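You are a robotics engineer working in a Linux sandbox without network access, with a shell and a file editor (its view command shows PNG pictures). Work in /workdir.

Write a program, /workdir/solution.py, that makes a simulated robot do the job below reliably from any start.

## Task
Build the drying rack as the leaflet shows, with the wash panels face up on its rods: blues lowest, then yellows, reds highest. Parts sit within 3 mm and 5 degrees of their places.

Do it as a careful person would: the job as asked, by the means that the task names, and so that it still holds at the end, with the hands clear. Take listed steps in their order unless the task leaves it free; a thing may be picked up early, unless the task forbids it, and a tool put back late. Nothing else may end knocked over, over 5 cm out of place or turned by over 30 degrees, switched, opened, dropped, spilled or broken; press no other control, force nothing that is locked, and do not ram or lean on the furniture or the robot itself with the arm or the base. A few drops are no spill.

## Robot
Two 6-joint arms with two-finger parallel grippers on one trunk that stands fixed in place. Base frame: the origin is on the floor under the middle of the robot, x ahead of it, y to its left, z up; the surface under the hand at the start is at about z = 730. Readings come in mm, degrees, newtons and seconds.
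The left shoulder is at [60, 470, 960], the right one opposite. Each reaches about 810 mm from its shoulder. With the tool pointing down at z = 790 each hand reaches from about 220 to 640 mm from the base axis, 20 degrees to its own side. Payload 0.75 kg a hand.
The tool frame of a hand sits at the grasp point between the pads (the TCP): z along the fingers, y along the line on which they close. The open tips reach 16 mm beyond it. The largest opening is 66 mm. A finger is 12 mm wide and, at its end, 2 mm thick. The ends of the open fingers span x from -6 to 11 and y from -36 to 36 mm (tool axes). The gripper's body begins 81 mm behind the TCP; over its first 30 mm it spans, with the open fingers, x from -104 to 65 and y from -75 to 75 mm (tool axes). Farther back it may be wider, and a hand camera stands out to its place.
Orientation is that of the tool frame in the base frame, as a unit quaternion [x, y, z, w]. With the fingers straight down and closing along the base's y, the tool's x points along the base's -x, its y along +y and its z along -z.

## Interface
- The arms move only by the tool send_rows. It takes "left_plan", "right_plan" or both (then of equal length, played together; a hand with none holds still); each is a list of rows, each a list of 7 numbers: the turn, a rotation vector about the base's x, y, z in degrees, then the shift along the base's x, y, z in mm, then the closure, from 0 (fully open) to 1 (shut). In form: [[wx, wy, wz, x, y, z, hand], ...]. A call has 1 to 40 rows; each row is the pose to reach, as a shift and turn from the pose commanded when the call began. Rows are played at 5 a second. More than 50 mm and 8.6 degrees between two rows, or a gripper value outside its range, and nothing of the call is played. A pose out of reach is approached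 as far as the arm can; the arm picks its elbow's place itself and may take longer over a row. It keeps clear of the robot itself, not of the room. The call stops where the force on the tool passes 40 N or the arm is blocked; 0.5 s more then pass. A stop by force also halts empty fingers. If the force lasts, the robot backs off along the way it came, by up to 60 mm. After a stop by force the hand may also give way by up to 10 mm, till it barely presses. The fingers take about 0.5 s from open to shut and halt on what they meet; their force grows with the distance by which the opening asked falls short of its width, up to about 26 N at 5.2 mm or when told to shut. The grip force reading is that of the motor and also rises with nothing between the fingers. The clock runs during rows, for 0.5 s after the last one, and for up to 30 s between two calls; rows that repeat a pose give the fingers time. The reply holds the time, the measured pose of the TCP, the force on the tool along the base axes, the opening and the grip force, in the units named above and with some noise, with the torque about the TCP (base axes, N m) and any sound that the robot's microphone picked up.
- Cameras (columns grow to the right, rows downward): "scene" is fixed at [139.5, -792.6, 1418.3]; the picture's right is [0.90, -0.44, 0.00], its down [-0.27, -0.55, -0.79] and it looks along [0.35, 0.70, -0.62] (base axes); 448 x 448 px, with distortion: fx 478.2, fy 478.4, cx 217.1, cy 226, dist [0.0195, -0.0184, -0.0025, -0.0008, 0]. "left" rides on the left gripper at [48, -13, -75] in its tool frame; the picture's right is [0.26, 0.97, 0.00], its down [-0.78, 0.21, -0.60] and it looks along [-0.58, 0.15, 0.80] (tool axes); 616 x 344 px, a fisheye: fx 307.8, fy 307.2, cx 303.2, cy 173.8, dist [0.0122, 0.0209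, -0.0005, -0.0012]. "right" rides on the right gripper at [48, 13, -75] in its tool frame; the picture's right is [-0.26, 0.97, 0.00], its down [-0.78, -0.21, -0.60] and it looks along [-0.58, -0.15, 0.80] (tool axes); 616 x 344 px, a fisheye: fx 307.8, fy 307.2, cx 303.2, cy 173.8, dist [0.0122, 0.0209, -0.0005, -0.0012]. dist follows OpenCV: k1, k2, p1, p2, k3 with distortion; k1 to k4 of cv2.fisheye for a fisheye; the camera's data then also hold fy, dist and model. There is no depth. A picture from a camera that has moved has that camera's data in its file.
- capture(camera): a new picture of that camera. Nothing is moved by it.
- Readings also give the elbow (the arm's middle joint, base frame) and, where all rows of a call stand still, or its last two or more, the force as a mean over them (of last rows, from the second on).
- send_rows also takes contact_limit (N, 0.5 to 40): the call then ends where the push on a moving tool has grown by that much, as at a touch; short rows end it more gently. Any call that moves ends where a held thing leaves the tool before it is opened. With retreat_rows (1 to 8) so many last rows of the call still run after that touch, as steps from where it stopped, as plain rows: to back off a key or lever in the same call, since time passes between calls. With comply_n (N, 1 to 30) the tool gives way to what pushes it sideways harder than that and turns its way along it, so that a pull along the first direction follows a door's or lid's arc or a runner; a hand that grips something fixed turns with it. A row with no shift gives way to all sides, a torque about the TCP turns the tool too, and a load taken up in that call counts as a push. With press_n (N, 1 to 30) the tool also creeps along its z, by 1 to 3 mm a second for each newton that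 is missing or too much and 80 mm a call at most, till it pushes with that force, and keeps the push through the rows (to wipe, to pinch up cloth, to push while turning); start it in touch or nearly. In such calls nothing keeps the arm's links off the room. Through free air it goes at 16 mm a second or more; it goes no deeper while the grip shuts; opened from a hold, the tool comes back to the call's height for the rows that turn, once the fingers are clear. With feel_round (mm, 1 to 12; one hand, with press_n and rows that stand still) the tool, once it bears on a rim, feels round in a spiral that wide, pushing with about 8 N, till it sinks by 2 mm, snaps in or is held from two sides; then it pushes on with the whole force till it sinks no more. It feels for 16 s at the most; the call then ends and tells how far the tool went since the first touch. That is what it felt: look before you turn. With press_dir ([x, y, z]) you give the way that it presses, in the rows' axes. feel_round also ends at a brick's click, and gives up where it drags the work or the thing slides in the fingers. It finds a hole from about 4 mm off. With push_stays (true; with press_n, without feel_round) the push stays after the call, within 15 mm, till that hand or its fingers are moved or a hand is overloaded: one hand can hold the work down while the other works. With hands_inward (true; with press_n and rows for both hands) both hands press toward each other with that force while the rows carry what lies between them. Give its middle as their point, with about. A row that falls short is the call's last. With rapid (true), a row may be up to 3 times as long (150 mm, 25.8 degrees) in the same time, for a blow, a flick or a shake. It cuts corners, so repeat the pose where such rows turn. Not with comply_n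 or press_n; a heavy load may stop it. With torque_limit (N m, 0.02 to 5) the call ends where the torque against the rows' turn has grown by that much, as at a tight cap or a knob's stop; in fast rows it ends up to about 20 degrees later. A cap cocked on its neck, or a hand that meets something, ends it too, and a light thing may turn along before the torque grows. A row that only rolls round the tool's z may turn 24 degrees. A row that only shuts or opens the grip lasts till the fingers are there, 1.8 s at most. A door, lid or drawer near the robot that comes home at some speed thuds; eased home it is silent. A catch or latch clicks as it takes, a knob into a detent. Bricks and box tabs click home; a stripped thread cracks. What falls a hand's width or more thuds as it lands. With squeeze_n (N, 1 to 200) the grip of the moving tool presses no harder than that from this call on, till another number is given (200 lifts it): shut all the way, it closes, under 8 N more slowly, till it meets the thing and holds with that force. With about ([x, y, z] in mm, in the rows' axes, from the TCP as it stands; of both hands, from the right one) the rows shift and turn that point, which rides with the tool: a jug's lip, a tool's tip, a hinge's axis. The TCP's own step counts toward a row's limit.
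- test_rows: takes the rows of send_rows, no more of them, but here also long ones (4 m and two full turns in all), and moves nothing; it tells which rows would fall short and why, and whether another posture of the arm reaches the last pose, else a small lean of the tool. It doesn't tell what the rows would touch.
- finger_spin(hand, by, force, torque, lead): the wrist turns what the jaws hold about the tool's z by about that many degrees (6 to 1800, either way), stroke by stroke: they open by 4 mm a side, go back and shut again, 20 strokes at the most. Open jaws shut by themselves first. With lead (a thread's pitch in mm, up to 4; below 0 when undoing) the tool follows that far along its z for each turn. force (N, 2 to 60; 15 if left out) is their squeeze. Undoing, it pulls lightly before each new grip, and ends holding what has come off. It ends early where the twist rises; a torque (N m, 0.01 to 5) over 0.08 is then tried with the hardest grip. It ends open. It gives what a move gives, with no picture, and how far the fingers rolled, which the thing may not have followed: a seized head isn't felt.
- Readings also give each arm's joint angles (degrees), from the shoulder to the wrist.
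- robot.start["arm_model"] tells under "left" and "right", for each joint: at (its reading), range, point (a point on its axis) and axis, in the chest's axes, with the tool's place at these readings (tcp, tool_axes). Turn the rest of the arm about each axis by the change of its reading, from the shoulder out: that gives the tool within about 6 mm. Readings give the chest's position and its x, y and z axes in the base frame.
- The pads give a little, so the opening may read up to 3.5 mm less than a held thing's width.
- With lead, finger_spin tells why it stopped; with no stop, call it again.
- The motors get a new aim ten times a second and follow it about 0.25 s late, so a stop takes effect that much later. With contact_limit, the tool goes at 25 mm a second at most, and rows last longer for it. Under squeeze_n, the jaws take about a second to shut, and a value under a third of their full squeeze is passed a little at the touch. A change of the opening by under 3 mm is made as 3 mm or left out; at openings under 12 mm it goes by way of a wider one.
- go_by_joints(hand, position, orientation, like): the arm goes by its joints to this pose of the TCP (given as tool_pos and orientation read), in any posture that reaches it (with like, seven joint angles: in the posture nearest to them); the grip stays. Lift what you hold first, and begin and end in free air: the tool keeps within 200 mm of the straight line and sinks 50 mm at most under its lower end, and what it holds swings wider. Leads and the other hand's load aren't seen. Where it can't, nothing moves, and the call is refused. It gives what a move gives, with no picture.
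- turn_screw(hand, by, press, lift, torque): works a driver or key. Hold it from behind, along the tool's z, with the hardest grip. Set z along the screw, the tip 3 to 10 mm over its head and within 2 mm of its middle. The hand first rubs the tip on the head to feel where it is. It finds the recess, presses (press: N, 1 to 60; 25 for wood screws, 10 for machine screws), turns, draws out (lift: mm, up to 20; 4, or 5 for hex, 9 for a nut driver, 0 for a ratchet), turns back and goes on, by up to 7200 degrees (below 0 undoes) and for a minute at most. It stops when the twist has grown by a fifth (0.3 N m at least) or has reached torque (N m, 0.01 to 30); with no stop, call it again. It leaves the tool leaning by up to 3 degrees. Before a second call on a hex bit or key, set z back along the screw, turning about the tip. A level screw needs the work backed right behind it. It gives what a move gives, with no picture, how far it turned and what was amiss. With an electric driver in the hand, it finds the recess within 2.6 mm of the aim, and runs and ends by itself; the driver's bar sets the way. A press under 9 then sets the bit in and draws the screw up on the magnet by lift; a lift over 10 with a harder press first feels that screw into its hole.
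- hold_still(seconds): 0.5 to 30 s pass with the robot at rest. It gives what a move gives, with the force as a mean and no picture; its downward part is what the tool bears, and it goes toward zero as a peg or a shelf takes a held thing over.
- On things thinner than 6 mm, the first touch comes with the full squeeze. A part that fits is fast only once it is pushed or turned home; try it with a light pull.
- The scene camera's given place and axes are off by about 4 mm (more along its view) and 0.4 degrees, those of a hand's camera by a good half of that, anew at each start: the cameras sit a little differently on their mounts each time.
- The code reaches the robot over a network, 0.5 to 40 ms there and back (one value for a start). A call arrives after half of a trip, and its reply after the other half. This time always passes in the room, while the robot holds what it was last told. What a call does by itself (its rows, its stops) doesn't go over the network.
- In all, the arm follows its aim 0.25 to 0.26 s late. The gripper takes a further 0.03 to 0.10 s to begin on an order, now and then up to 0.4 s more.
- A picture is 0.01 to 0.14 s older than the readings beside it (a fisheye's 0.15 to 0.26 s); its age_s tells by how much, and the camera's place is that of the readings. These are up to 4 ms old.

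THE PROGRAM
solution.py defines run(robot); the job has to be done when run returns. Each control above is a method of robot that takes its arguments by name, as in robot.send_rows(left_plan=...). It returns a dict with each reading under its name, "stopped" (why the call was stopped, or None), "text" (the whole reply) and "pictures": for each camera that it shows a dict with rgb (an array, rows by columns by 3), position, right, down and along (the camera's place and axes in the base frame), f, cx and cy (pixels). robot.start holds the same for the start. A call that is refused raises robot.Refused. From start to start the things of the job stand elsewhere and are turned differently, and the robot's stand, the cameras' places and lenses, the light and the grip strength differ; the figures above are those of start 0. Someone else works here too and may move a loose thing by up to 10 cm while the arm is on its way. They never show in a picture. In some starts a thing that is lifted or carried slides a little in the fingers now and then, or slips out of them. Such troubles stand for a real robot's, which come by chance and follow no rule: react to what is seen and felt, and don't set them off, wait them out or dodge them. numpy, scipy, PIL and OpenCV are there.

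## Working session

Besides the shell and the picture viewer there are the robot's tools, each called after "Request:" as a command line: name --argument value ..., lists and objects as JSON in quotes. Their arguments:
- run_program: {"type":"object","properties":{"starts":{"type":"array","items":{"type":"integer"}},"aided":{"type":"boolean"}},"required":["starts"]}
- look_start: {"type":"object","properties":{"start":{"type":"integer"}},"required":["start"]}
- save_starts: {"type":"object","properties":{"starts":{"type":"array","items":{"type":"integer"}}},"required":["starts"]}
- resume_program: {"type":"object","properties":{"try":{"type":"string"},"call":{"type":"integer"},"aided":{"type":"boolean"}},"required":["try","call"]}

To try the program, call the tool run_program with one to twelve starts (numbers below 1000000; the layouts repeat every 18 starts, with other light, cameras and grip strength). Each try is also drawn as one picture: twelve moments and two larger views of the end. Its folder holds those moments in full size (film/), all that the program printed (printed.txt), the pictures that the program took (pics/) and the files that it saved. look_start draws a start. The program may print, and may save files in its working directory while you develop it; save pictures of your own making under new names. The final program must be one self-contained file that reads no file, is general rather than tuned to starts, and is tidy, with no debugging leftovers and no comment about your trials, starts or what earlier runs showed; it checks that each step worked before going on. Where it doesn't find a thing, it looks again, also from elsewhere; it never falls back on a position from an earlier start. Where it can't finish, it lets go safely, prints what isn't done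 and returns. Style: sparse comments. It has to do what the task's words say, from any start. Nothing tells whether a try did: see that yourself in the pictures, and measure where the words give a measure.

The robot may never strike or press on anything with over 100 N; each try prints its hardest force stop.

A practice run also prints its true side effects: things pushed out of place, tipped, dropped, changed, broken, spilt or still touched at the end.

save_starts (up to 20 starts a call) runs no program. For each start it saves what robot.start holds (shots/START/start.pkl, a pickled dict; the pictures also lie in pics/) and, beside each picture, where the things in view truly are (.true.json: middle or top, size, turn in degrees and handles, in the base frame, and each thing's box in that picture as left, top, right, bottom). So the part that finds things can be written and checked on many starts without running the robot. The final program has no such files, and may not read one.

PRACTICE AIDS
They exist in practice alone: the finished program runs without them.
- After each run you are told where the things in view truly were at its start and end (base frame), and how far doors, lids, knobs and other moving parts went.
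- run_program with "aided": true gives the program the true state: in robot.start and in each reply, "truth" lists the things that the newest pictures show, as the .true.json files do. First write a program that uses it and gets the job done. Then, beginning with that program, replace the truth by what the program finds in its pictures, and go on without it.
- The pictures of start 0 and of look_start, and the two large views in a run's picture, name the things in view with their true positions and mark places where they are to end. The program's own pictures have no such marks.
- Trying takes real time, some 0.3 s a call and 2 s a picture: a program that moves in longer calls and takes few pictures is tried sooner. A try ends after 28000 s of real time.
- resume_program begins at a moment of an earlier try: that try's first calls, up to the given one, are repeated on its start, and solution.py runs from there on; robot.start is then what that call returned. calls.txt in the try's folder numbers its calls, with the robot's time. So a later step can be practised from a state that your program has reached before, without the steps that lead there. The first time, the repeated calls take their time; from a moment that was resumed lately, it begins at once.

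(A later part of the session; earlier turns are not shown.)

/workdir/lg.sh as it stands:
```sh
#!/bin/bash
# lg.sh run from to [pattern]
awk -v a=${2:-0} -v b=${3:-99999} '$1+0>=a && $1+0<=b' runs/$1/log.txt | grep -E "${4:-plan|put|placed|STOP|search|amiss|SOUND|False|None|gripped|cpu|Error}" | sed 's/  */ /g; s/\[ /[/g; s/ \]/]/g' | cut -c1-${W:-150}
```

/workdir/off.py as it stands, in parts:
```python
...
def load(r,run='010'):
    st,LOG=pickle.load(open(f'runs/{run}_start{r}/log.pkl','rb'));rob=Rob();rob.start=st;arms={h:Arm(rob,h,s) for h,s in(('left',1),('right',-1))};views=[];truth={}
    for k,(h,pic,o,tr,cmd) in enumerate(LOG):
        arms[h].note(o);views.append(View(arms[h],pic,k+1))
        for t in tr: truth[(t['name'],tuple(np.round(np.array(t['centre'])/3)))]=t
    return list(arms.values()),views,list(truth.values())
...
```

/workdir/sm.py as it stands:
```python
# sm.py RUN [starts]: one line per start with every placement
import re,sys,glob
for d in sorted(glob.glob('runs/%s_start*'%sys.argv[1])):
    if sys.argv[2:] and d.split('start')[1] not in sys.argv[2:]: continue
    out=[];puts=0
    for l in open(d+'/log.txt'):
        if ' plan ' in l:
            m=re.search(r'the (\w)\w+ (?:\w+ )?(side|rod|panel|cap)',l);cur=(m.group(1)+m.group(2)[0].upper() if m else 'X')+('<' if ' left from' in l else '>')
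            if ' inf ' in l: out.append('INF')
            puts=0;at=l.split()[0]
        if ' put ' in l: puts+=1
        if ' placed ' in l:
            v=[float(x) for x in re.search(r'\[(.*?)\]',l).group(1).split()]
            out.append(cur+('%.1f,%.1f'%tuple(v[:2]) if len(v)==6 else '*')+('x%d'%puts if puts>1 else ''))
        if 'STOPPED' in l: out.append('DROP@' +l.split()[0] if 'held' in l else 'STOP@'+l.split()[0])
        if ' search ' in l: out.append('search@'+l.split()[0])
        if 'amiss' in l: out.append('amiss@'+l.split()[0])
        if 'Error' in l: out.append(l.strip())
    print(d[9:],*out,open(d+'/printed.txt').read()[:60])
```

Request:
run_program --starts '[40,42,43,46,51,54]' --aided true

```text
start 40: the program ran to its end; ended at 2448 s after 1016 calls; force stops 0; side effects: none; picture: runs/023_start40/film.png
truly, at the start (base frame, mm): notched side middle [625.0, 120.0, 765.0], turned -90.0 degrees; rack rod middle [400.0, 240.0, 754.0], turned -90.0 degrees; ultramarine wash panel middle [464.0, -330.0, 753.0], turned -90.0 degrees; notched side middle [625.0, 168.0, 765.0], turned -90.0 degrees; rack rod middle [440.0, 240.0, 754.0], turned -90.0 degrees; phthalo blue wash panel middle [616.0, -245.0, 753.0], turned -90.0 degrees; notched side middle [625.0, 216.0, 765.0], turned -90.0 degrees; rack rod middle [480.0, 240.0, 754.0], turned -90.0 degrees; gamboge wash panel middle [464.0, -415.0, 753.0], turned -90.0 degrees; notched side middle [625.0, 264.0, 765.0], turned -90.0 degrees; rack rod middle [520.0, 240.0, 754.0], turned -90.0 degrees; lemon yellow wash panel middle [616.0, -330.0, 753.0], turned -90.0 degrees; notched side middle [625.0, 312.0, 765.0], turned -90.0 degrees; rack rod middle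 [400.0, -45.0, 754.0], turned -90.0 degrees; scarlet wash panel middle [616.0, -415.0, 753.0], turned -90.0 degrees; notched side middle [625.0, 360.0, 765.0], turned -90.0 degrees
truly, at the end (base frame, mm): notched side middle [605.0, 45.0, 783.0], turned -90.0 degrees; rack rod middle [576.0, -46.0, 862.0], turned -90.0 degrees; ultramarine wash panel middle [605.0, -10.0, 797.0], turned -90.0 degrees; notched side middle [605.0, -135.0, 783.0], turned 90.0 degrees; rack rod middle [633.0, -45.0, 862.0], turned -90.0 degrees; phthalo blue wash panel middle [605.0, -80.0, 797.0], turned -90.0 degrees; notched side middle [605.0, 45.0, 819.0], turned -90.0 degrees; rack rod middle [576.0, -44.0, 826.0], turned -90.0 degrees; gamboge wash panel middle [606.0, -9.0, 833.0], turned -90.0 degrees; notched side middle [605.0, 45.0, 855.0], turned -90.0 degrees; rack rod middle [632.0, -46.0, 826.0], turned -90.0 degrees; lemon yellow wash panel middle [605.0, -80.0, 833.0], turned -90.0 degrees; notched side middle [605.0, -135.0, 855.0], turned 90.0 degrees; rack rod middle [577.0, -44.0, 790.0], turned -90.0 degrees; scarlet wash panel middle [604.0, -9.0, 869.0], turned -90.0 degrees; notched side middle [605.0, -134.0, 819.0], turned 90.0 degrees

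start 42: the program ran to its end; ended at 2991 s after 1239 calls; force stops 0; side effects: none; picture: runs/023_start42/film.png
truly, at the start (base frame, mm): notched side middle [575.0, 170.0, 765.0], turned -90.0 degrees; rack rod middle [350.0, 290.0, 754.0], turned -90.0 degrees; ultramarine wash panel middle [414.0, -280.0, 753.0], turned -90.0 degrees; notched side middle [575.0, 218.0, 765.0], turned -90.0 degrees; rack rod middle [390.0, 290.0, 754.0], turned -90.0 degrees; phthalo blue wash panel middle [566.0, -195.0, 753.0], turned -90.0 degrees; notched side middle [575.0, 266.0, 765.0], turned -90.0 degrees; rack rod middle [430.0, 290.0, 754.0], turned -90.0 degrees; gamboge wash panel middle [414.0, -365.0, 753.0], turned -90.0 degrees; notched side middle [575.0, 314.0, 765.0], turned -90.0 degrees; rack rod middle [470.0, 290.0, 754.0], turned -90.0 degrees; lemon yellow wash panel middle [566.0, -280.0, 753.0], turned -90.0 degrees; notched side middle [575.0, 362.0, 765.0], turned -90.0 degrees; rack rod middle [350.0, 5.0, 754.0], turned -90.0 degrees; scarlet wash panel middle [566.0, -365.0, 753.0], turned -90.0 degrees; notched side middle [575.0, 410.0, 765.0], turned -90.0 degrees
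truly, at the end (base frame, mm): notched side middle [575.0, 170.0, 765.0], turned -90.0 degrees; rack rod middle [350.0, 290.0, 754.0], turned -90.0 degrees; ultramarine wash panel middle [589.0, 334.0, 744.0], turned -105.0 degrees; notched side middle [575.0, 218.0, 765.0], turned -90.0 degrees; rack rod middle [390.0, 290.0, 754.0], turned -90.0 degrees; phthalo blue wash panel middle [566.0, -195.0, 753.0], turned -90.0 degrees; notched side middle [567.0, 287.0, 765.0], turned -105.0 degrees; rack rod middle [430.0, 290.0, 754.0], turned -90.0 degrees; gamboge wash panel middle [414.0, -365.0, 753.0], turned -90.0 degrees; notched side middle [555.0, 95.0, 783.0], turned -90.0 degrees; rack rod middle [470.0, 290.0, 754.0], turned -90.0 degrees; lemon yellow wash panel middle [566.0, -280.0, 753.0], turned -90.0 degrees; notched side middle [554.0, -85.0, 783.0], turned 90.0 degrees; rack rod middle [526.0, 8.0, 790.0], turned -90.0 degrees; scarlet wash panel middle [566.0, -365.0, 753.0], turned -90.0 degrees; notched side middle [575.0, 410.0, 765.0], turned -90.0 degrees
Stopped: the parts would not sit. Not in place: the left ultramarine panel, 52 mm up; the right phthalo panel, 52 mm up; the left side, 54 mm up; the right side, 54 mm up; the far rod, 84 mm up; the near rod, 84 mm up; the left gamboge panel, 88 mm up; the right lemon panel, 88 mm up; the left side, 90 mm up; the right side, 90 mm up; the far rod, 120 mm up; the near rod, 120 mm up; the left scarlet panel, 124 mm up; the right rose panel, 124 mm up; the left cap, 126 mm up; the right cap, 126 mm up

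start 43: the program ran to its end; ended at 1623 s after 720 calls; force stops 0; side effects: none; picture: runs/023_start43/film.png
truly, at the start (base frame, mm): notched side middle [475.0, 220.0, 765.0], turned -90.0 degrees; rack rod middle [250.0, 340.0, 754.0], turned -90.0 degrees; ultramarine wash panel middle [314.0, -230.0, 753.0], turned -90.0 degrees; notched side middle [475.0, 268.0, 765.0], turned -90.0 degrees; rack rod middle [290.0, 340.0, 754.0], turned -90.0 degrees; phthalo blue wash panel middle [466.0, -145.0, 753.0], turned -90.0 degrees; notched side middle [475.0, 316.0, 765.0], turned -90.0 degrees; rack rod middle [330.0, 340.0, 754.0], turned -90.0 degrees; gamboge wash panel middle [314.0, -315.0, 753.0], turned -90.0 degrees; notched side middle [530.0, 368.0, 765.0], turned -97.0 degrees; rack rod middle [370.0, 340.0, 754.0], turned -90.0 degrees; lemon yellow wash panel middle [466.0, -230.0, 753.0], turned -90.0 degrees; notched side middle [475.0, 412.0, 765.0], turned -90.0 degrees; rack rod middle [250.0, 55.0, 754.0], turned -90.0 degrees; scarlet wash panel middle [466.0, -315.0, 753.0], turned -90.0 degrees; notched side middle [475.0, 460.0, 765.0], turned -90.0 degrees
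truly, at the end (base frame, mm): notched side middle [456.0, -35.0, 819.0], turned 90.0 degrees; rack rod middle [426.0, 56.0, 862.0], turned -89.0 degrees; ultramarine wash panel middle [454.0, 91.0, 797.0], turned -89.0 degrees; notched side middle [454.0, 145.0, 819.0], turned -89.0 degrees; rack rod middle [427.0, 56.0, 826.0], turned -90.0 degrees; phthalo blue wash panel middle [455.0, 18.0, 797.0], turned -90.0 degrees; notched side middle [456.0, -35.0, 783.0], turned 90.0 degrees; rack rod middle [427.0, 54.0, 790.0], turned -90.0 degrees; gamboge wash panel middle [455.0, 90.0, 833.0], turned -90.0 degrees; notched side middle [454.0, 145.0, 855.0], turned -89.0 degrees; rack rod middle [483.0, 56.0, 826.0], turned -89.0 degrees; lemon yellow wash panel middle [455.0, 19.0, 833.0], turned -90.0 degrees; notched side middle [456.0, -35.0, 855.0], turned 90.0 degrees; rack rod middle [482.0, 56.0, 862.0], turned -89.0 degrees; scarlet wash panel middle [454.0, 91.0, 869.0], turned -90.0 degrees; notched side middle [455.0, 145.0, 783.0], turned -90.0 degrees

start 46: the program ran to its end; ended at 2291 s after 1014 calls; force stops 0; side effects: none; picture: runs/023_start46/film.png
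truly, at the start (base frame, mm): notched side middle [475.0, 270.0, 765.0], turned -90.0 degrees; rack rod middle [249.0, 390.0, 754.0], turned -90.0 degrees; ultramarine wash panel middle [314.0, -180.0, 753.0], turned -90.0 degrees; notched side middle [475.0, 318.0, 765.0], turned -90.0 degrees; rack rod middle [289.0, 390.0, 754.0], turned -90.0 degrees; phthalo blue wash panel middle [466.0, -95.0, 753.0], turned -90.0 degrees; notched side middle [475.0, 366.0, 765.0], turned -90.0 degrees; rack rod middle [329.0, 390.0, 754.0], turned -90.0 degrees; gamboge wash panel middle [314.0, -265.0, 753.0], turned -90.0 degrees; notched side middle [475.0, 414.0, 765.0], turned -90.0 degrees; rack rod middle [369.0, 390.0, 754.0], turned -90.0 degrees; lemon yellow wash panel middle [466.0, -180.0, 753.0], turned -90.0 degrees; notched side middle [475.0, 462.0, 765.0], turned -90.0 degrees; rack rod middle [250.0, 105.0, 754.0], turned -90.0 degrees; scarlet wash panel middle [466.0, -265.0, 753.0], turned -90.0 degrees; notched side middle [475.0, 583.0, 738.0], turned -139.0 degrees
truly, at the end (base frame, mm): notched side middle [455.0, 195.0, 855.0], turned -90.0 degrees; rack rod middle [427.0, 107.0, 862.0], turned -90.0 degrees; ultramarine wash panel middle [455.0, 141.0, 797.0], turned -90.0 degrees; notched side middle [454.0, 16.0, 819.0], turned -90.0 degrees; rack rod middle [426.0, 106.0, 826.0], turned -90.0 degrees; phthalo blue wash panel middle [455.0, 69.0, 797.0], turned -90.0 degrees; notched side middle [455.0, 16.0, 783.0], turned -90.0 degrees; rack rod middle [427.0, 103.0, 790.0], turned -90.0 degrees; gamboge wash panel middle [456.0, 141.0, 833.0], turned -90.0 degrees; notched side middle [455.0, 195.0, 819.0], turned -90.0 degrees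; rack rod middle [483.0, 106.0, 826.0], turned -90.0 degrees; lemon yellow wash panel middle [455.0, 70.0, 833.0], turned -90.0 degrees; notched side middle [455.0, 195.0, 783.0], turned -90.0 degrees; rack rod middle [482.0, 106.0, 862.0], turned -90.0 degrees; scarlet wash panel middle [455.0, 141.0, 869.0], turned -90.0 degrees; notched side middle [455.0, 16.0, 855.0], turned -90.0 degrees
Stopped: a cap is out of reach. Not in place: the right cap, 126 mm up

start 51: the program ran to its end; ended at 2392 s after 983 calls; force stops 0; side effects: none; picture: runs/023_start51/film.png
truly, at the start (base frame, mm): notched side middle [575.0, 220.0, 765.0], turned -90.0 degrees; rack rod middle [350.0, 340.0, 754.0], turned -90.0 degrees; ultramarine wash panel middle [414.0, -230.0, 753.0], turned -90.0 degrees; notched side middle [575.0, 268.0, 765.0], turned -90.0 degrees; rack rod middle [390.0, 340.0, 754.0], turned -90.0 degrees; phthalo blue wash panel middle [566.0, -145.0, 753.0], turned -90.0 degrees; notched side middle [575.0, 316.0, 765.0], turned -90.0 degrees; rack rod middle [430.0, 340.0, 754.0], turned -90.0 degrees; gamboge wash panel middle [414.0, -315.0, 753.0], turned -90.0 degrees; notched side middle [575.0, 364.0, 765.0], turned -90.0 degrees; rack rod middle [470.0, 340.0, 754.0], turned -90.0 degrees; lemon yellow wash panel middle [566.0, -230.0, 753.0], turned -90.0 degrees; notched side middle [575.0, 412.0, 765.0], turned -90.0 degrees; rack rod middle [350.0, 55.0, 754.0], turned -90.0 degrees; scarlet wash panel middle [566.0, -315.0, 753.0], turned -90.0 degrees; notched side middle [575.0, 460.0, 765.0], turned -90.0 degrees
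truly, at the end (base frame, mm): notched side middle [555.0, -34.0, 783.0], turned -90.0 degrees; rack rod middle [526.0, 57.0, 826.0], turned -90.0 degrees; ultramarine wash panel middle [554.0, 90.0, 797.0], turned -90.0 degrees; notched side middle [555.0, -35.0, 855.0], turned 90.0 degrees; rack rod middle [526.0, 56.0, 862.0], turned -90.0 degrees; phthalo blue wash panel middle [556.0, 19.0, 797.0], turned -90.0 degrees; notched side middle [554.0, 146.0, 855.0], turned -90.0 degrees; rack rod middle [582.0, 56.0, 862.0], turned -90.0 degrees; gamboge wash panel middle [554.0, 91.0, 833.0], turned -90.0 degrees; notched side middle [555.0, -35.0, 819.0], turned 90.0 degrees; rack rod middle [583.0, 56.0, 826.0], turned -90.0 degrees; lemon yellow wash panel middle [556.0, 19.0, 833.0], turned -90.0 degrees; notched side middle [555.0, 146.0, 783.0], turned -90.0 degrees; rack rod middle [583.0, 55.0, 790.0], turned -90.0 degrees; scarlet wash panel middle [554.0, 91.0, 869.0], turned -90.0 degrees; notched side middle [554.0, 146.0, 819.0], turned -90.0 degrees

start 54: the program ran to its end; ended at 1801 s after 771 calls; force stops 0; side effects: none; picture: runs/023_start54/film.png
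truly, at the start (base frame, mm): notched side middle [525.0, 120.0, 765.0], turned -90.0 degrees; rack rod middle [300.0, 240.0, 754.0], turned -90.0 degrees; ultramarine wash panel middle [364.0, -330.0, 753.0], turned -90.0 degrees; notched side middle [525.0, 168.0, 765.0], turned -90.0 degrees; rack rod middle [340.0, 240.0, 754.0], turned -90.0 degrees; phthalo blue wash panel middle [516.0, -245.0, 753.0], turned -90.0 degrees; notched side middle [525.0, 216.0, 765.0], turned -90.0 degrees; rack rod middle [380.0, 240.0, 754.0], turned -90.0 degrees; gamboge wash panel middle [364.0, -415.0, 753.0], turned -90.0 degrees; notched side middle [525.0, 264.0, 765.0], turned -90.0 degrees; rack rod middle [420.0, 240.0, 754.0], turned -90.0 degrees; lemon yellow wash panel middle [516.0, -330.0, 753.0], turned -90.0 degrees; notched side middle [562.0, 307.0, 765.0], turned 83.0 degrees; rack rod middle [300.0, -45.0, 754.0], turned -90.0 degrees; scarlet wash panel middle [516.0, -415.0, 753.0], turned -90.0 degrees; notched side middle [477.0, 426.0, 738.0], turned 6.0 degrees
truly, at the end (base frame, mm): notched side middle [504.0, 45.0, 855.0], turned -90.0 degrees; rack rod middle [532.0, -46.0, 826.0], turned 90.0 degrees; ultramarine wash panel middle [503.0, -10.0, 797.0], turned -90.0 degrees; notched side middle [504.0, -135.0, 819.0], turned 90.0 degrees; rack rod middle [532.0, -45.0, 862.0], turned 90.0 degrees; phthalo blue wash panel middle [503.0, -81.0, 797.0], turned -90.0 degrees; notched side middle [504.0, 45.0, 819.0], turned -90.0 degrees; rack rod middle [475.0, -45.0, 862.0], turned -90.0 degrees; gamboge wash panel middle [503.0, -11.0, 833.0], turned -89.0 degrees; notched side middle [505.0, -135.0, 783.0], turned 90.0 degrees; rack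 rod middle [476.0, -46.0, 826.0], turned -90.0 degrees; lemon yellow wash panel middle [503.0, -80.0, 833.0], turned -89.0 degrees; notched side middle [505.0, 45.0, 783.0], turned 90.0 degrees; scarlet wash panel middle [504.0, -10.0, 869.0], turned -90.0 degrees; notched side middle [504.0, -135.0, 855.0], turned -90.0 degrees; rack rod middle [476.0, -43.0, 790.0], turned -90.0 degrees
```

```bash
cd /workdir && export OMP_NUM_THREADS=1; sed -i "s/        if ' search ' in l/        if ' push ' in l: out.append('push%s'%l.split()[8])\n        if ' rod at ' in l: out[-1]+='>'+l.split()[-1]\n        if ' search ' in l/" sm.py; python sm.py 023
```

```text
start40 lS<-0.0,-0.3 rS<* rS<* rS>2.0,-1.0 fR>0.1,-2.2 push-2.2>1.5 nR>-0.4,-3.3 push-3.3>2.0 push2.0>0.2 lP>0.9,-0.9 rP>0.8,0.4 lS<0.7,0.0 rS<* rS>0.6,-0.2x3 fR<* fR>-0.4,6.5 push6.5>-1.5 nR<-0.3,-2.0 push-2.0>0.7 lP>* lP>1.6,-0.0 rP>0.0,-0.1 lS<0.6,0.2 rS<* rS>0.7,-0.3x2 fR<* fR>* fR>-0.3,1.8 push1.8>-1.0 nR<-0.3,3.5 push3.5 amiss@827>-1.0 lP>* lP>-0.4,-0.4 rP>2.5,-0.1 rP>-0.7,0.0 lC<0.8,-0.1 rC>1.1,-0.5 
start42 lS<0.1,0.2 rS<* rS>0.2,0.0 fR<-0.5,-4.0 push-4.0>1.8 push1.8 nR<-0.2,-5.3 push-5.3>3.3 push3.3 nR<0.1,3.3 push3.3 nR<0.1,-3.3 push-3.3 nR>-0.1,3.5 push3.5 nR<-0.2,2.3 push2.3 lP>* lP<0.5,-0.6 push3.2 push2.8 X<* push3.2 push2.8 fR<-0.2,-3.3 push3.2 push-3.3 fR>-0.3,-4.3 push3.2 push-4.3 nR<-0.3,4.0 push4.0 push-4.3 nR<-0.3,-2.7 push-2.7 push-4.3 nR>0.2,2.5 push2.5 push-4.3 fR<-0.1,1.3 INF X<* INF X<* INF X<* INF X<* INF X<* INF X<* INF X<* INF X<* INF X<* INF X<* INF X<* INF X<* INF X<* INF X<* INF X<* INF X<* INF X<* INF X<* INF X<* INF X<* INF X<* INF X<* INF X<* INF X<* INF X<* INF X<* INF X<* INF X<* Stopped: the parts would not sit. Not in place: the left ult
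start43 lS<0.2,0.0 rS<-0.4,-0.4 fR<0.1,-3.5 push-3.5>-0.5 nR<-0.0,-3.5 push-3.5>-0.5 lP>* lP<-0.7,-0.2 rP>0.7,-0.6 lS<0.8,0.2 rS<0.7,-0.3 fR<-0.2,4.0 push4.0>0.5 nR<0.1,-2.5 push-2.5>0.5 lP>* lP<0.5,-1.0 rP>0.5,0.4 lS<1.3,-0.4 rS<0.5,0.1 fR<-0.1,1.2 nR<-0.2,3.0 push3.0>0.8 lP>* lP<-0.0,-0.7 rP>0.1,0.3 lC<0.1,-0.0 rC>0.3,0.5 
start46 lS<0.0,-0.2 rS<0.1,-0.2 fR<-0.1,-3.5 push-3.5>1.2 nR<-0.3,-4.3 push-4.3>0.5 lP>* lP<0.6,-0.3 rP>* rP<1.4,-0.6 push7.0 X<* push7.0 X>* push7.0 nR<-0.6,4.0 push4.0 nR<-0.0,-2.0 lP<0.0,-0.5 rP>0.3,-0.9 lS<-0.1,0.2 push-2.3 rS<-0.6,0.1 fR<0.2,2.8 push2.8>0.2 nR<-0.3,2.3 push2.3>0.0 lP>* lP<1.3,-0.5 rP>0.8,-0.3 lS<-0.4,-0.4 rS<* rS<-0.6,0.3 fR<-0.5,-3.3 push-3.3>1.7 push1.7>0.2 nR<-0.3,-3.8 push-3.8>1.3 lP>* lP<-0.1,-0.4 rP<0.4,0.6 lC<-0.9,-0.9 amiss@994 search@1002 INF Stopped: a cap is out of reach. Not in place: the right cap,
start51 DROP@63 search@66 lS<-1.9,-0.0 rS<0.4,-0.3 fR<-0.5,-3.3 push-3.3>0.7 nR<-0.3,-4.3 push-4.3>1.5 lP>* lP<1.0,-0.6 rP>1.6,-0.6 lS<0.2,1.0 DROP@351 search@354 rS>0.3,-0.0 fR<-0.4,3.5 push3.5>0.3 nR<-0.3,-2.8 push-2.8>1.3 lP>* lP<-0.4,-0.1 rP>1.6,0.4 lS<-0.5,1.4 DROP@592 search@595 rS<* DROP@640 search@643 rS>0.2,-0.6 fR<-0.4,2.2 push2.2>2.0 push2.0>0.7 nR<-0.6,2.3 push2.3>0.3 lP>* lP<0.1,-0.2 rP>0.3,-0.0 lC<-0.4,1.5x2 rC>* rC>0.9,-0.5 
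start54 lS<0.3,0.1 rS<* rS>0.2,-0.1 fR>-0.1,-1.5 nR>-0.1,-3.5 push-3.5>2.0 push2.0 lP>-0.9,0.1 rP>-0.5,0.4 lS<0.0,0.4 rS<* rS>0.2,-0.6 fR<-0.1,4.5 push4.5>-1.5 nR<-0.1,-3.8 push-3.8>0.5 lP>* lP>0.0,-0.7 rP>-0.8,1.4 push2.5>-0.5 lS<-0.0,0.3 rS<* rS>-0.8,-0.2 fR<-0.5,3.5 push3.5>-0.2 nR<-0.2,0.5 lP>* lP>2.3,-0.7 lP>-0.6,-0.3 rP>0.0,-0.1 lC<-0.4,-0.1 rC>-0.8,-0.3 
```

```bash
cd /workdir && for s in 40 42 43 46 51 54; do echo "== $s"; grep -E " push |pushed|rod at" runs/023_start$s/log.txt | sed 's/  */ /g; s/the //; s/ rod, / /; s/ mm up//' | awk '/ push /{printf "\n%s",$0; next}{$1="";printf " |%s",$0}' | awk 'NR>1' | head -9 | cut -c1-140; echo; done
```

```text
== 40
170 push far 48 -2.2 2.3 50 | pushed 56.6 56.6 [-1.1 0.3 -2.7 0.4 0. 0.1] | rod at 1.5
217 push near 48 -3.3 1.8 45 | pushed 54.2 54.1 [-1.1 0.9 0.8 -0.2 0.2 0.1] | rod at 2.0
238 push near 48 2.0 2.3 15 | pushed 57.2 56.9 [-0.8 2. -3. 0.4 0.3 -0.1] | rod at 0.2
464 push far 84 6.5 3.6 20 | pushed 56.8 56.9 [-0.7 1.2 -1.5 0.1 0.4 0.1] | rod at -1.5
513 push near 84 -2.0 1.8 45 | pushed 55.6 56.1 [-0.6 -0.3 -2.9 -0.2 0.2 -0.1] | rod at 0.7
764 push far 120 1.8 3.8 20 | pushed 56.3 56.8 [ 0.8 0.9 -0.2 0.2 -0.3 0. ] | rod at -1.0
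812 push near 120 3.5 2.3 15 | pushed 55.3 55.1 [-0.9 0.3 -1.4 0.1 0.1 0. ] | rod at -1.0

== 42
140 push far 48 -4.0 2.1 45 | pushed 56.0 56.0 [-2.1 -0.6 -3. -0.2 0.3 0.2] | rod at 1.8
161 push far 48 1.8 inf 0
188 push near 48 -5.3 1.7 40 | pushed 54.6 54.1 [-2.8 -0.5 -4. -0.5 0.5 0.2] | rod at 3.3
207 push near 48 3.3 inf 0
248 push near 48 3.3 inf 0
290 push near 48 -3.3 1.7 40
335 push near 48 3.5 inf 0
376 push near 48 2.3 inf 0
429 push near 48 3.2 inf 0

== 43
128 push far 48 -3.5 1.7 40 | pushed 55.0 55.3 [-1.3 -0.1 -1.3 -0.2 -0. 0.1] | rod at -0.5
172 push near 48 -3.5 1.7 40 | pushed 57.5 57.2 [-0.6 -0.9 -1.3 -0.3 -0.4 0.2] | rod at -0.5
327 push far 84 4.0 1.7 5 | pushed 55.9 56.2 [ 0. 1.4 -1. 0.3 0. 0.2] | rod at 0.5
372 push near 84 -2.5 1.7 40 | pushed 56.1 56.5 [-1.6 -1. -2.1 0.2 -0. -0.1] | rod at 0.5
564 push near 120 3.0 1.7 5 | pushed 55.9 56.0 [-0.1 1.2 -0.1 0.3 -0.2 0.2] | rod at 0.8

== 46
135 push far 48 -3.5 1.7 40 | pushed 60.7 60.9 [-3.9 -1.8 -2.3 -0.2 0.3 -0.1] | rod at 1.2
179 push near 48 -4.3 1.7 40 | pushed 55.1 55.4 [-3.8 -0.5 -4.2 -0. 0.7 0.2] | rod at 0.5
303 push near 48 7.0 inf 0
324 push near 48 7.0 inf 0
350 push near 48 7.0 inf 0
386 push near 48 4.0 inf 0
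505 push near 48 -2.3 1.7 40
553 push far 84 2.8 1.7 5 | pushed 55.9 55.7 [-1.7 0.1 -0.4 -0.2 0.6 0.1] | rod at 0.2
596 push near 84 2.3 1.7 5 | pushed 55.4 55.2 [-0.1 0.5 -1.1 0. -0.1 0.2] | rod at 0.0

== 51
162 push far 48 -3.3 2.4 50 | pushed 56.2 55.8 [-0.8 0.2 -1.7 0.1 0.2 -0.1] | rod at 0.7
209 push near 48 -4.3 1.8 45 | pushed 54.6 54.9 [-2.3 0.6 -2.4 -0.1 0.4 0.2] | rod at 1.5
418 push far 84 3.5 1.9 10 | pushed 59.2 58.9 [-0.3 1.6 -0.5 0.1 0.1 0.1] | rod at 0.3
469 push near 84 -2.8 1.8 45 | pushed 55.2 55.2 [-1.7 0.8 0.5 0. 0.5 0.2] | rod at 1.3
717 push far 120 2.2 1.8 10 | pushed 56.3 56.4 [-1.1 1.8 -3.2 0.5 0.2 -0. ] | rod at 2.0
740 push far 120 2.0 1.8 10 | pushed 52.9 52.4 [-0.7 -0.9 -0.4 -0. -0. 0.3] | rod at 0.7
785 push near 120 2.3 1.7 5 | pushed 57.7 58.0 [-1.9 1. -4. -0.1 0.4 0.2] | rod at 0.3

== 54
163 push near 48 -3.5 1.7 40 | pushed 59.3 58.8 [-3.5 -0.6 -2.7 -0.2 0.5 0. ] | rod at 2.0
183 push near 48 2.0 inf 0
325 push far 84 4.5 1.8 10 | pushed 53.7 54.0 [-0.1 0.1 -0.8 -0. -0.2 0.2] | rod at -1.5
369 push near 84 -3.8 1.7 40 | pushed 57.2 57.7 [-4.3 -1.1 -4.1 -0.5 0.9 -0. ] | rod at 0.5
454 push near 84 2.5 1.7 5 | pushed 56.2 56.6 [ 0.5 1.5 -0.1 0.2 -0.2 0.2] | rod at -0.5
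568 push far 120 3.5 1.8 10 | pushed 57.7 57.4 [-0.6 1.6 -0.8 0.2 0.2 0.1] | rod at -0.2
```

```bash
cd /workdir && W=150 ./lg.sh 023_start42 585 660 "plan|  to|placed|gripped|down" | head -14; echo; W=150 ./lg.sh 023_start46 185 303 "plan|  to|placed|gripped|down|seen rod|settle|put" | awk '!/settle/ || ($1>235 && $1<290)' | head -50
```

```text
585 down [-0.3 -0.9 0.7 -0.1 -0. -0.]
586 gripped 8.6 [0.2 -1.3 1.5 -0.2 -0.3 -0.]
588 to True 1.7 [531.8 5.2 789.5]
590 to True 1.7 [532.2 5.3 789.5]
607 placed [-0.3 -2.7 -0. 0. 0. -0.1]
607 plan the near rod, 48 mm up 8.5 True right from [531.8 2.5 789.5] grasp [-1. 0. 10.4 0. -22. 0.] 28
624 down [0.1 1.7 1.4 0.1 0.2 0.1]
625 gripped 8.6 [0.3 1.4 1.8 0.1 0.1 -0.]
627 to True 2.3 [531.8 4.9 789.4]
629 to True 2.3 [531.4 5.9 789.4]
647 placed [0.2 2.5 -0. -0. 0. -0.]
647 plan the far rod, 48 mm up 13.7 True left from [587.3 0.4 789.4] grasp [-27.8 0. 10.1 0. -32. 0.] 28

192 seen rod True [126.6 92.3] [62. 48.] [-0.1 0.5 0. -0. -0. 0.] [-28.1 0.5 47.5]
192 seen rod True [120.8 140.7] [107. 48.] [0.1 0.2 0. 0. -0. -0.] [28. 1.2 47.5]
192 seen rod True [126.6 92.3] [62. 48.] [-0. -0. 0. -0. -0. 0.] [-28.1 0.5 47.5]
192 plan the left ultramarine panel, 52 mm up 21.3 False right from [313.4 -181.8 753.5] grasp [-2.8 0. 11.6 0. -32. 0.] 66.0
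199 down [0.2 -1.4 0.4 -0.3 -0.1 -0.1]
200 gripped 50.8 [0. -2.3 0.3 -0.4 -0.1 -0.3]
202 to False 12.9 [453.7 67.9 794.5]
204 to False 13.0 [455.5 66.7 794.5]
214 placed [454.1 66.8 796.3]
214 plan the left ultramarine panel, 52 mm up 6.7 True left from [454.1 66.8 796.3] grasp [0.9 0. 11.9 0. -12. 0.] 66.0
219 down [0.3 -2.7 3. -0.5 -0.2 -0.3]
224 down [-0.3 1.2 -2.1 -0.1 0. -0.2]
225 gripped 50.8 [-0.6 1.4 -1.9 0. 0. -0.2]
227 to True 1.3 [456. 138.5 794.6]
229 to True 1.3 [455.9 138. 794.5]
236 settle [1.3 -0.1 -0.8 -0.2 0.1 0.1]
237 settle [-0.1 1.9 -0.9 0.2 -0.1 0.2]
238 settle [-0.6 0.1 -0.3 -0.1 0.1 -0.2]
238 put [0.4 -0. 4.8 0.1 -0.1 0.2]
243 seen rod True [110.6 113.7] [70. 23.] [-0.1 0. -0. 0. -0. 0.] [27.9 1.3 47.5]
243 seen rod None [109.6 115.5] [78. 24.] [0.1 -0. -0. 0. 0. 0.] [-28. 0.5 47.5]
247 seen rod True [113.3 105.5] [133. 80.] [0. -0. -0. 0. 0. 0.] [-28.1 0.5 47.5]
247 placed [0.6 -0.3 0.3 -0.1 -0. 0.2]
247 plan the right phthalo panel, 52 mm up 16.2 True right from [465.9 -97.9 753.5] grasp [-18.5 0. 10.9 0. -42. 0.] 66.0
252 settle [0.6 -4.3 0.6 -0.3 -0.3 -0.4]
253 settle [-1.3 0.9 0.2 0.3 0.1 -0.1]
254 settle [0.6 0. 0.7 0.1 0.3 -0.1]
255 down [0.8 0.7 0.4 0.1 0.1 -0.1]
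256 gripped 50.8 [0.5 -0.4 0.3 -0.1 0.3 0.1]
258 to False 23.3 [456. 67. 794.6]
260 to False 23.4 [455.5 66.9 794.6]
262 settle [2.1 -4. -1.2 -0.2 0.3 -0.2]
263 settle [-0.6 0.4 1.4 0. -0.2 -0.1]
264 settle [1.4 0.8 -1. 0.1 0. 0.2]
265 settle [0.3 1.1 2. -0.2 -0.2 -0.3]
272 placed [455.8 66.5 796.4]
272 plan the right phthalo panel, 52 mm up 6.7 True left from [455.8 66.5 796.4] grasp [0.9 0. 11.9 0. -12. 0.] 66.0
276 settle [1.3 0.9 4.6 -0.2 0.1 -0.2]
277 settle [0.7 1.8 -1. 0.2 0.1 0.2]
278 settle [-0.4 -0.5 1.6 -0.1 -0. 0.]
279 down [0.2 -0.5 -1.2 0.1 -0. 0.1]
280 gripped 50.8 [-1.9 -0.9 -1. 0.2 0.3 -0.2]
282 to True 1.3 [455.7 67.2 794.6]
284 to True 1.3 [455.5 66.9 794.6]
286 settle [2.2 2. 1. 0. -0. 0.2]
287 settle [0.7 -1.6 1.7 -0.4 -0.2 -0.1]
288 settle [1. 0.1 -1.2 0.3 0.2 -0.]
289 settle [0.4 1.3 -0.2 0.1 0.3 -0.1]
294 put [-0.3 -0.2 4.1 -0. -0.1 -0.1]
299 seen rod True [118.8 107.2] [37. 23.] [-0.1 -0.2 -0. 0. 0. 0.] [27.9 1. 47.5]
```

```bash
cd /workdir && W=170 ./lg.sh 023_start46 955 1020 "." | grep -v "settle" | head -50
```

```text
955 down [-0.2 -0.7 -0.5 -0.3 0.1 -0.5]
956 gripped 14.8 [0.1 -0.6 -0.2 -0.3 0.1 -0.3]
958 look 221 left [0.1 -0. -0.5 -0.1 0. 0.] [-0.2 0.4 -0.4] b74/103 s60/32 s92/34 c71/49 r108/25
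958 in hand [97.1 94.7] [32. 17.] [0.1 -0.4 -0.3 0.2 -0.2 -0.2]
958 to True 1.3 [457. 191.9 867.6]
960 look 222 left [0. 0.1 0.2 -0. -0. -0.1] [-0.4 -0. 0.4] m95/41 b76/73 p79/78 p74/40 p67/66 p78/80 p65/74 p76/84 s38/25 s74/31 s85/37 s72/37 c75/49 r115/22 s91/77 r111/
960 in hand [90.9 75.] [31. 18.] [0.4 0.1 -0.5 0.1 0.1 -0.3]
960 to True 1.3 [456.1 191.9 867.6]
969 put [0.7 0.5 15. 0.1 0.1 0.1]
971 look 223 left [-0. -0. -0.3 0.1 0. 0.] [-0.1 0.1 -0.2] m93/26 p54/82 p60/42 p80/96 p58/22 s74/78 c11/115
971 caged [0.3 -0.2 -0.4 0.9 -0.3 -0.2] [77.9 92.3] [93. 24.]
976 look 224 left [0.2 0.2 -0.5 -0.1 0.1 0.1] [0.4 0.3 0.2] m95/44 b96/46 p89/141 p70/69 p85/38 p67/59 c81/72 c95/120 r67/21 r101/35 r127/23 r133/26
976 seen cap True [93.9 90.] [64. 8.] [-0.4 -0.5 -0.1 0. 0.1 -0.3] [-0.9 89.1 125.4]
976 seen rod True [121.4 133.9] [12. 12.] [0. -0.7 0. 0. -0. -0.] [-28.1 0.8 119.5]
976 seen panel True [95.5 76.5] [109. 32.] [-0. -0.4 0. 0. -0. -0.4] [0.1 35.4 124.5]
976 seen panel True [88. 94.1] [23. 15.] [0. 0.1 -0. 0. 0. 0.1] [0.4 -35.4 124.5]
976 placed [-0.9 -0.9 -0.1 0. 0.1 0.]
976 plan the right cap, 126 mm up 12.4 True right from [338.6 20.7 751.] grasp [-39. 0. 20.9 0. -12. 0.] 38
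979 look 225 right [0.1 0.1 -0.1 0. -0.1 0.] [0.2 1. -0.2] m97/70 b62/157 p58/52 p63/115 p69/90 p77/61 p83/79 p76/59 s70/60 s83/91 s73/53 s73/41 s73/45 c98/101 r98/41 r11
979 seen cap True [98.9 90.] [93. 8.] [0. -0.1 0. -0. -0.1 -0.1] [338.6 20.6 742.1]
983 down [2.2 1. -0.7 0.2 -0.1 0.]
984 gripped 0.0 [2.8 1. 0.7 -0.1 -0.1 -0.3]
987 plan the right cap, 126 mm up 12.8 True right from [338.6 20.6 751.1] grasp [-20.8 0. 20.9 0. -22. 0.] 38
989 look 226 right [0.2 0.1 -0.1 0.1 -0.1 -0.] [-0.1 -0. -0.1] m96/57 b64/157 p63/52 p53/115 p67/89 p72/56 p82/77 p82/52 s63/57 s83/100 s73/52 s76/99 s79/59 c71/95 c5/68 
989 seen cap False [36.4 10.] [64. 8.] [5.7 4. 0. 0. 0. -0.1] [344.3 24.5 742.1]
991 look 227 right [-0.3 -0.1 -0.2 -0.1 -0.1 0.1] [-1. -0.4 0.1] b79/99 p80/84 p85/63 p95/42 s75/32 s70/27 c22/112
991 seen cap False [26.5 11.1] [96. 16.] [0.3 1. -0. 0. -0. 0.1] [338.8 21.6 742.1]
994 look 228 left [0.7 -0.1 0.3 -0.1 0. -0.1] [1.9 0.2 0.4] b44/85 p92/24 p75/75 s88/40 s50/43 s83/34 c15/120
994 base amiss
996 look 229 left [-0.2 0.1 -0.5 0.1 0.1 0.] [-2.5 -0.2 -0.3] b66/100 p59/85 p82/159 p76/105 p84/171 p80/93 p54/123 s61/22 c67/27 r113/26 r126/24 s75/54
998 look 230 left [-0.4 0. -0.3 -0. 0.1 0.1] [1.5 -0.6 0.3] m97/42 b92/32 p90/160 p80/71 p84/129 p83/59 p39/47 s93/25 c97/60 r110/24 r96/50 r111/23 s81/28 r110/34
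1000 look 231 left [-0.5 -0.1 -0.1 0. -0.1 0.] [0.6 1.1 0.2] b70/86 p87/57 p80/96 s64/27 s89/34 s44/44 s88/31 c17/112
1000 seen cap False [19.4 5.6] [96. 16.] [0.1 -0. 0. 0. 0. -0.1] [338.7 20.6 742.1]
1002 look 232 left [0.6 0.1 0.9 0. -0.1 -0.] [0.4 0.5 -0.4] m95/22 b71/121 p69/82 p64/111 p86/50 s53/22 s79/97 s70/47 s71/95 c21/111 r95/45 r98/28 s72/48 r91/30
1002 seen cap False [20.7 5.7] [191. 33.] [-0.2 0.2 -0.1 -0. 0. -0.4] [338.4 20.7 742.]
1002 search cap [338.6 20.6 751.1]
1004 look 233 left [0.3 0. -0. -0. 0. -0.] [-0.6 -1.1 -0.2] m97/34 b78/108 p87/112 p88/23 s67/76 s59/53 r134/44
1006 look 234 left [0.4 -0.1 -0.1 -0.1 -0.1 0.] [0.8 0. 0.3] m96/46 b61/77 p62/77 s84/47 s86/41 s80/48 s58/27
1009 look 235 right [0.2 0.1 -0.1 0. -0. -0.] [-0.6 0.1 -0.] m97/71 b78/98 p68/53 p83/26 p70/103 p86/54 s56/37 s66/55
1009 found cap [95.5 94.8] 72.8 [363.5 73.6 751.] [0. -0. -90.4] True
1012 look 236 left [0.1 -0. 0.2 -0. -0. -0.] [-0.1 0.2 0.] b85/54 p46/69 p81/29 p85/52 p62/71 s85/44 s62/39 r108/21 s81/28 r97/21 c93/85
1012 seen cap True [97.7 50.] [85. 0.] [0. 0. -0.1 0. -0.1 -0.1] [363.5 73.6 741.9]
1012 seen rod None [50. 50.] [0. 0.] [0. 0. 0. 0. 0. 0.] [-28.1 0.8 119.5]
1012 seen panel None [50. 50.] [0. 0.] [0. 0. 0. 0. 0. 0.] [0.4 -35.4 124.5]
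1012 seen panel None [50. 50.] [0. 0.] [0. 0. 0. 0. 0. 0.] [0.1 35.4 124.5]
1012 plan the right cap, 126 mm up inf False left from [363.5 73.6 751.] grasp [3. 0. 20.5 0. 0. 0.] 38
1014 cpu 236.8
```

```bash
cd /workdir && export OMP_NUM_THREADS=1; W=120 ./lg.sh 023_start46 266 303 "seen|look" | cut -c1-210 | grep -v "^.* look .*xx" | awk '/look/{o=$1" "$2" "$3" "$4; print o; next}{print}'; python - <<'E'
import pickle
st,rec=pickle.load(open('runs/023_start46/rec.pkl','rb'))
for i in range(240,305):
    n,k,o=rec[i]
    t=[ (x['name'][:6],[round(v) for v in x['centre']]) for x in o.get('truth') or [] if x['centre'][2]>785 and 'side' not in x['name']]
    if t: print(i+1,n,t)
E
W=150 ./lg.sh 023_start42 685 760 "plan|  to|placed|gripped|down" | head -14
```

```text
272 look 70 left
272 seen panel True [79.7 76.5] [131. 32.] [0.4 -0.5 0.3 -0.1 -0. -1.3] [455.8 66.5 794.9]
274 look 71 left
274 seen panel True [92.8 96.2] [81. 24.] [0.1 0.3 0.4 0.1 0.1 -0.7] [455.9 66.7 795.3]
282 look 72 left
284 look 73 left
299 look 74 left
299 seen panel True [86.2 77.8] [121. 43.] [1.5 -0.4 0.4 -0.2 -0.1 0.4] [1.4 -36.6 52.9]
299 seen side True [95.3 82.2] [41. 43.] [-0.4 -0. 0. -0. 0.1 -0.3] [-0.3 -90.3 17.5]
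299 seen rod True [118.8 107.2] [37. 23.] [-0.1 -0.2 -0. 0. 0. 0.] [27.9 1. 47.5]
299 seen rod None [124. 18.7] [30. 12.] [0.1 0. 0. -0. -0. 0.] [-28. 0.5 47.5]
299 seen panel True [85.5 81.8] [74. 20.] [1.7 2.6 0.4 0.1 -0. -3.1] [2.3 38.4 52.9]
301 look 75 left
303 look 76 left
303 seen rod True [129.9 75.5] [85. 72.] [0.1 6.5 -0. 0. 0. 0.] [-28. 7. 47.5]
303 seen panel True [81.5 80.] [230. 88.] [-0.3 -0.2 0.4 0.1 -0. -0.3] [2. 38.1 53.3]
241 send_rows [('ultram', [455, 141, 797]), ('rack r', [427, 106, 790])]
242 send_rows [('ultram', [455, 141, 797]), ('rack r', [427, 106, 790])]
243 capture [('ultram', [455, 141, 797]), ('rack r', [427, 106, 790])]
244 send_rows [('ultram', [455, 141, 797]), ('rack r', [427, 106, 790])]
245 capture [('ultram', [455, 141, 797]), ('rack r', [427, 106, 790])]
246 send_rows [('ultram', [455, 141, 797]), ('rack r', [427, 106, 790])]
247 capture [('ultram', [455, 141, 797]), ('rack r', [427, 106, 790])]
248 send_rows [('ultram', [455, 141, 797]), ('rack r', [427, 106, 790])]
249 send_rows [('ultram', [455, 141, 797]), ('rack r', [427, 106, 790])]
250 capture [('ultram', [455, 141, 797]), ('rack r', [427, 106, 790])]
251 send_rows [('ultram', [455, 141, 797]), ('rack r', [427, 106, 790])]
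252 send_rows [('ultram', [455, 141, 797]), ('rack r', [427, 106, 790])]
253 send_rows [('ultram', [455, 141, 797]), ('rack r', [427, 106, 790])]
254 send_rows [('ultram', [455, 141, 797]), ('rack r', [427, 106, 790])]
255 send_rows [('ultram', [455, 141, 797]), ('rack r', [427, 106, 790])]
256 send_rows [('ultram', [455, 141, 797]), ('rack r', [427, 106, 790])]
257 send_rows [('ultram', [455, 141, 797]), ('rack r', [427, 106, 790])]
258 capture [('ultram', [455, 141, 797]), ('rack r', [427, 106, 790])]
259 send_rows [('ultram', [455, 141, 797]), ('phthal', [359, 50, 821]), ('rack r', [427, 106, 790])]
260 capture [('ultram', [455, 141, 797]), ('phthal', [359, 50, 821]), ('rack r', [427, 106, 790])]
261 send_rows [('ultram', [455, 141, 797]), ('phthal', [459, 68, 827]), ('rack r', [427, 106, 790])]
262 send_rows [('ultram', [455, 141, 797]), ('phthal', [453, 73, 817]), ('rack r', [427, 106, 790])]
263 send_rows [('ultram', [455, 141, 797]), ('phthal', [456, 69, 814]), ('rack r', [427, 106, 790])]
264 send_rows [('ultram', [455, 141, 797]), ('phthal', [454, 69, 812]), ('rack r', [427, 106, 790])]
265 send_rows [('ultram', [455, 141, 797]), ('phthal', [455, 68, 809]), ('rack r', [427, 106, 790])]
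266 send_rows [('ultram', [456, 142, 797]), ('phthal', [455, 68, 799]), ('rack r', [427, 106, 790])]
267 send_rows [('ultram', [456, 144, 797]), ('phthal', [455, 70, 797]), ('rack r', [426, 113, 790])]
268 send_rows [('ultram', [456, 143, 797]), ('phthal', [455, 70, 797]), ('rack r', [426, 112, 790])]
269 send_rows [('ultram', [456, 143, 797]), ('phthal', [455, 70, 797]), ('rack r', [426, 112, 790])]
270 send_rows [('ultram', [456, 143, 797]), ('phthal', [455, 70, 797]), ('rack r', [426, 112, 790])]
271 send_rows [('ultram', [456, 143, 797]), ('phthal', [455, 70, 797]), ('rack r', [426, 112, 790])]
272 capture [('ultram', [456, 143, 797]), ('phthal', [455, 70, 797]), ('rack r', [426, 112, 790])]
273 send_rows [('ultram', [456, 143, 797]), ('phthal', [455, 70, 797]), ('rack r', [426, 112, 790])]
274 capture [('ultram', [456, 143, 797]), ('phthal', [455, 70, 797]), ('rack r', [426, 112, 790])]
275 send_rows [('ultram', [456, 143, 797]), ('phthal', [455, 70, 797]), ('rack r', [426, 112, 790])]
276 send_rows [('ultram', [456, 143, 797]), ('phthal', [455, 70, 797]), ('rack r', [426, 112, 790])]
277 send_rows [('ultram', [456, 143, 797]), ('phthal', [455, 70, 797]), ('rack r', [426, 112, 790])]
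278 send_rows [('ultram', [456, 143, 797]), ('phthal', [455, 70, 797]), ('rack r', [426, 112, 790])]
279 send_rows [('ultram', [456, 143, 797]), ('phthal', [455, 70, 797]), ('rack r', [426, 112, 790])]
280 send_rows [('ultram', [456, 144, 797]), ('phthal', [457, 71, 797]), ('rack r', [427, 112, 790])]
281 send_rows [('ultram', [456, 144, 797]), ('phthal', [457, 72, 820]), ('rack r', [427, 113, 790])]
282 capture [('ultram', [456, 144, 797]), ('phthal', [457, 72, 820]), ('rack r', [427, 113, 790])]
283 send_rows [('ultram', [456, 144, 797]), ('phthal', [380, 69, 861]), ('rack r', [427, 113, 790])]
284 capture [('ultram', [456, 144, 797]), ('phthal', [380, 69, 861]), ('rack r', [427, 113, 790])]
285 send_rows [('ultram', [456, 144, 797]), ('phthal', [461, 73, 821]), ('rack r', [427, 113, 790])]
286 send_rows [('ultram', [456, 144, 797]), ('phthal', [454, 67, 803]), ('rack r', [427, 113, 790])]
287 send_rows [('ultram', [456, 144, 797]), ('phthal', [455, 71, 798]), ('rack r', [427, 113, 790])]
288 send_rows [('ultram', [456, 144, 797]), ('phthal', [455, 69, 801]), ('rack r', [427, 113, 790])]
289 send_rows [('ultram', [456, 144, 797]), ('phthal', [456, 68, 800]), ('rack r', [427, 113, 790])]
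290 send_rows [('ultram', [456, 144, 797]), ('phthal', [457, 69, 800]), ('rack r', [427, 113, 790])]
291 send_rows [('ultram', [456, 144, 797]), ('phthal', [457, 68, 801]), ('rack r', [427, 113, 790])]
292 send_rows [('ultram', [456, 144, 797]), ('phthal', [456, 70, 801]), ('rack r', [427, 113, 790])]
293 send_rows [('ultram', [456, 144, 797]), ('phthal', [456, 67, 799]), ('rack r', [427, 113, 790])]
294 send_rows [('ultram', [456, 144, 797]), ('phthal', [456, 69, 799]), ('rack r', [427, 113, 790])]
295 send_rows [('ultram', [456, 144, 797]), ('phthal', [456, 69, 797]), ('rack r', [427, 113, 790])]
296 send_rows [('ultram', [456, 144, 797]), ('phthal', [456, 69, 797]), ('rack r', [427, 113, 790])]
297 send_rows [('ultram', [456, 144, 797]), ('phthal', [456, 69, 797]), ('rack r', [427, 113, 790])]
298 send_rows [('ultram', [456, 144, 797]), ('phthal', [456, 69, 797]), ('rack r', [427, 113, 790])]
299 capture [('ultram', [456, 144, 797]), ('phthal', [456, 69, 797]), ('rack r', [427, 113, 790])]
300 send_rows [('ultram', [456, 144, 797]), ('phthal', [456, 69, 797]), ('rack r', [427, 113, 790])]
301 capture [('ultram', [456, 144, 797]), ('phthal', [456, 69, 797]), ('rack r', [427, 113, 790])]
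302 send_rows [('ultram', [456, 144, 797]), ('phthal', [456, 69, 797]), ('rack r', [427, 113, 790])]
303 capture [('ultram', [456, 144, 797]), ('phthal', [456, 69, 797]), ('rack r', [427, 113, 790])]
304 send_rows [('ultram', [456, 144, 797]), ('phthal', [456, 69, 797]), ('rack r', [427, 113, 790])]
305 capture [('ultram', [456, 144, 797]), ('phthal', [456, 69, 797]), ('rack r', [427, 113, 790])]
690 down [0.3 -0.1 -0.5 0.1 0. 0.]
691 gripped 15.0 [1.1 -0.5 0.6 -0. -0.1 0.]
693 to False 0.4 [575.1 286.8 742.]
695 to False 0.4 [575.1 286.8 742.]
705 placed [573.5 287.1 760.]
705 plan the left ultramarine panel, 52 mm up inf True left from [595.4 334.4 743.8] grasp [3. 0. 11.5 0. 0. 0.] 66.0
705 plan None 8.9 False left from [573.5 287.1 760.] grasp [3. 0. 34.5 0. 0. 0.] 38
710 down [0.7 -0.6 0.1 -0.3 0. 0.1]
711 gripped 15.0 [1. -0.5 0.9 -0.1 -0.2 0.2]
713 to False 0.4 [565.1 286.8 742.]
715 to False 0.4 [565.1 286.8 742.]
724 placed [564.2 287. 760.]
724 plan the left ultramarine panel, 52 mm up inf True left from [595.4 334.4 743.8] grasp [3. 0. 11.5 0. 0. 0.] 66.0
724 plan None 8.8 False left from [564.2 287. 760.] grasp [3. 0. 34.5 0. 0. 0.] 38
```

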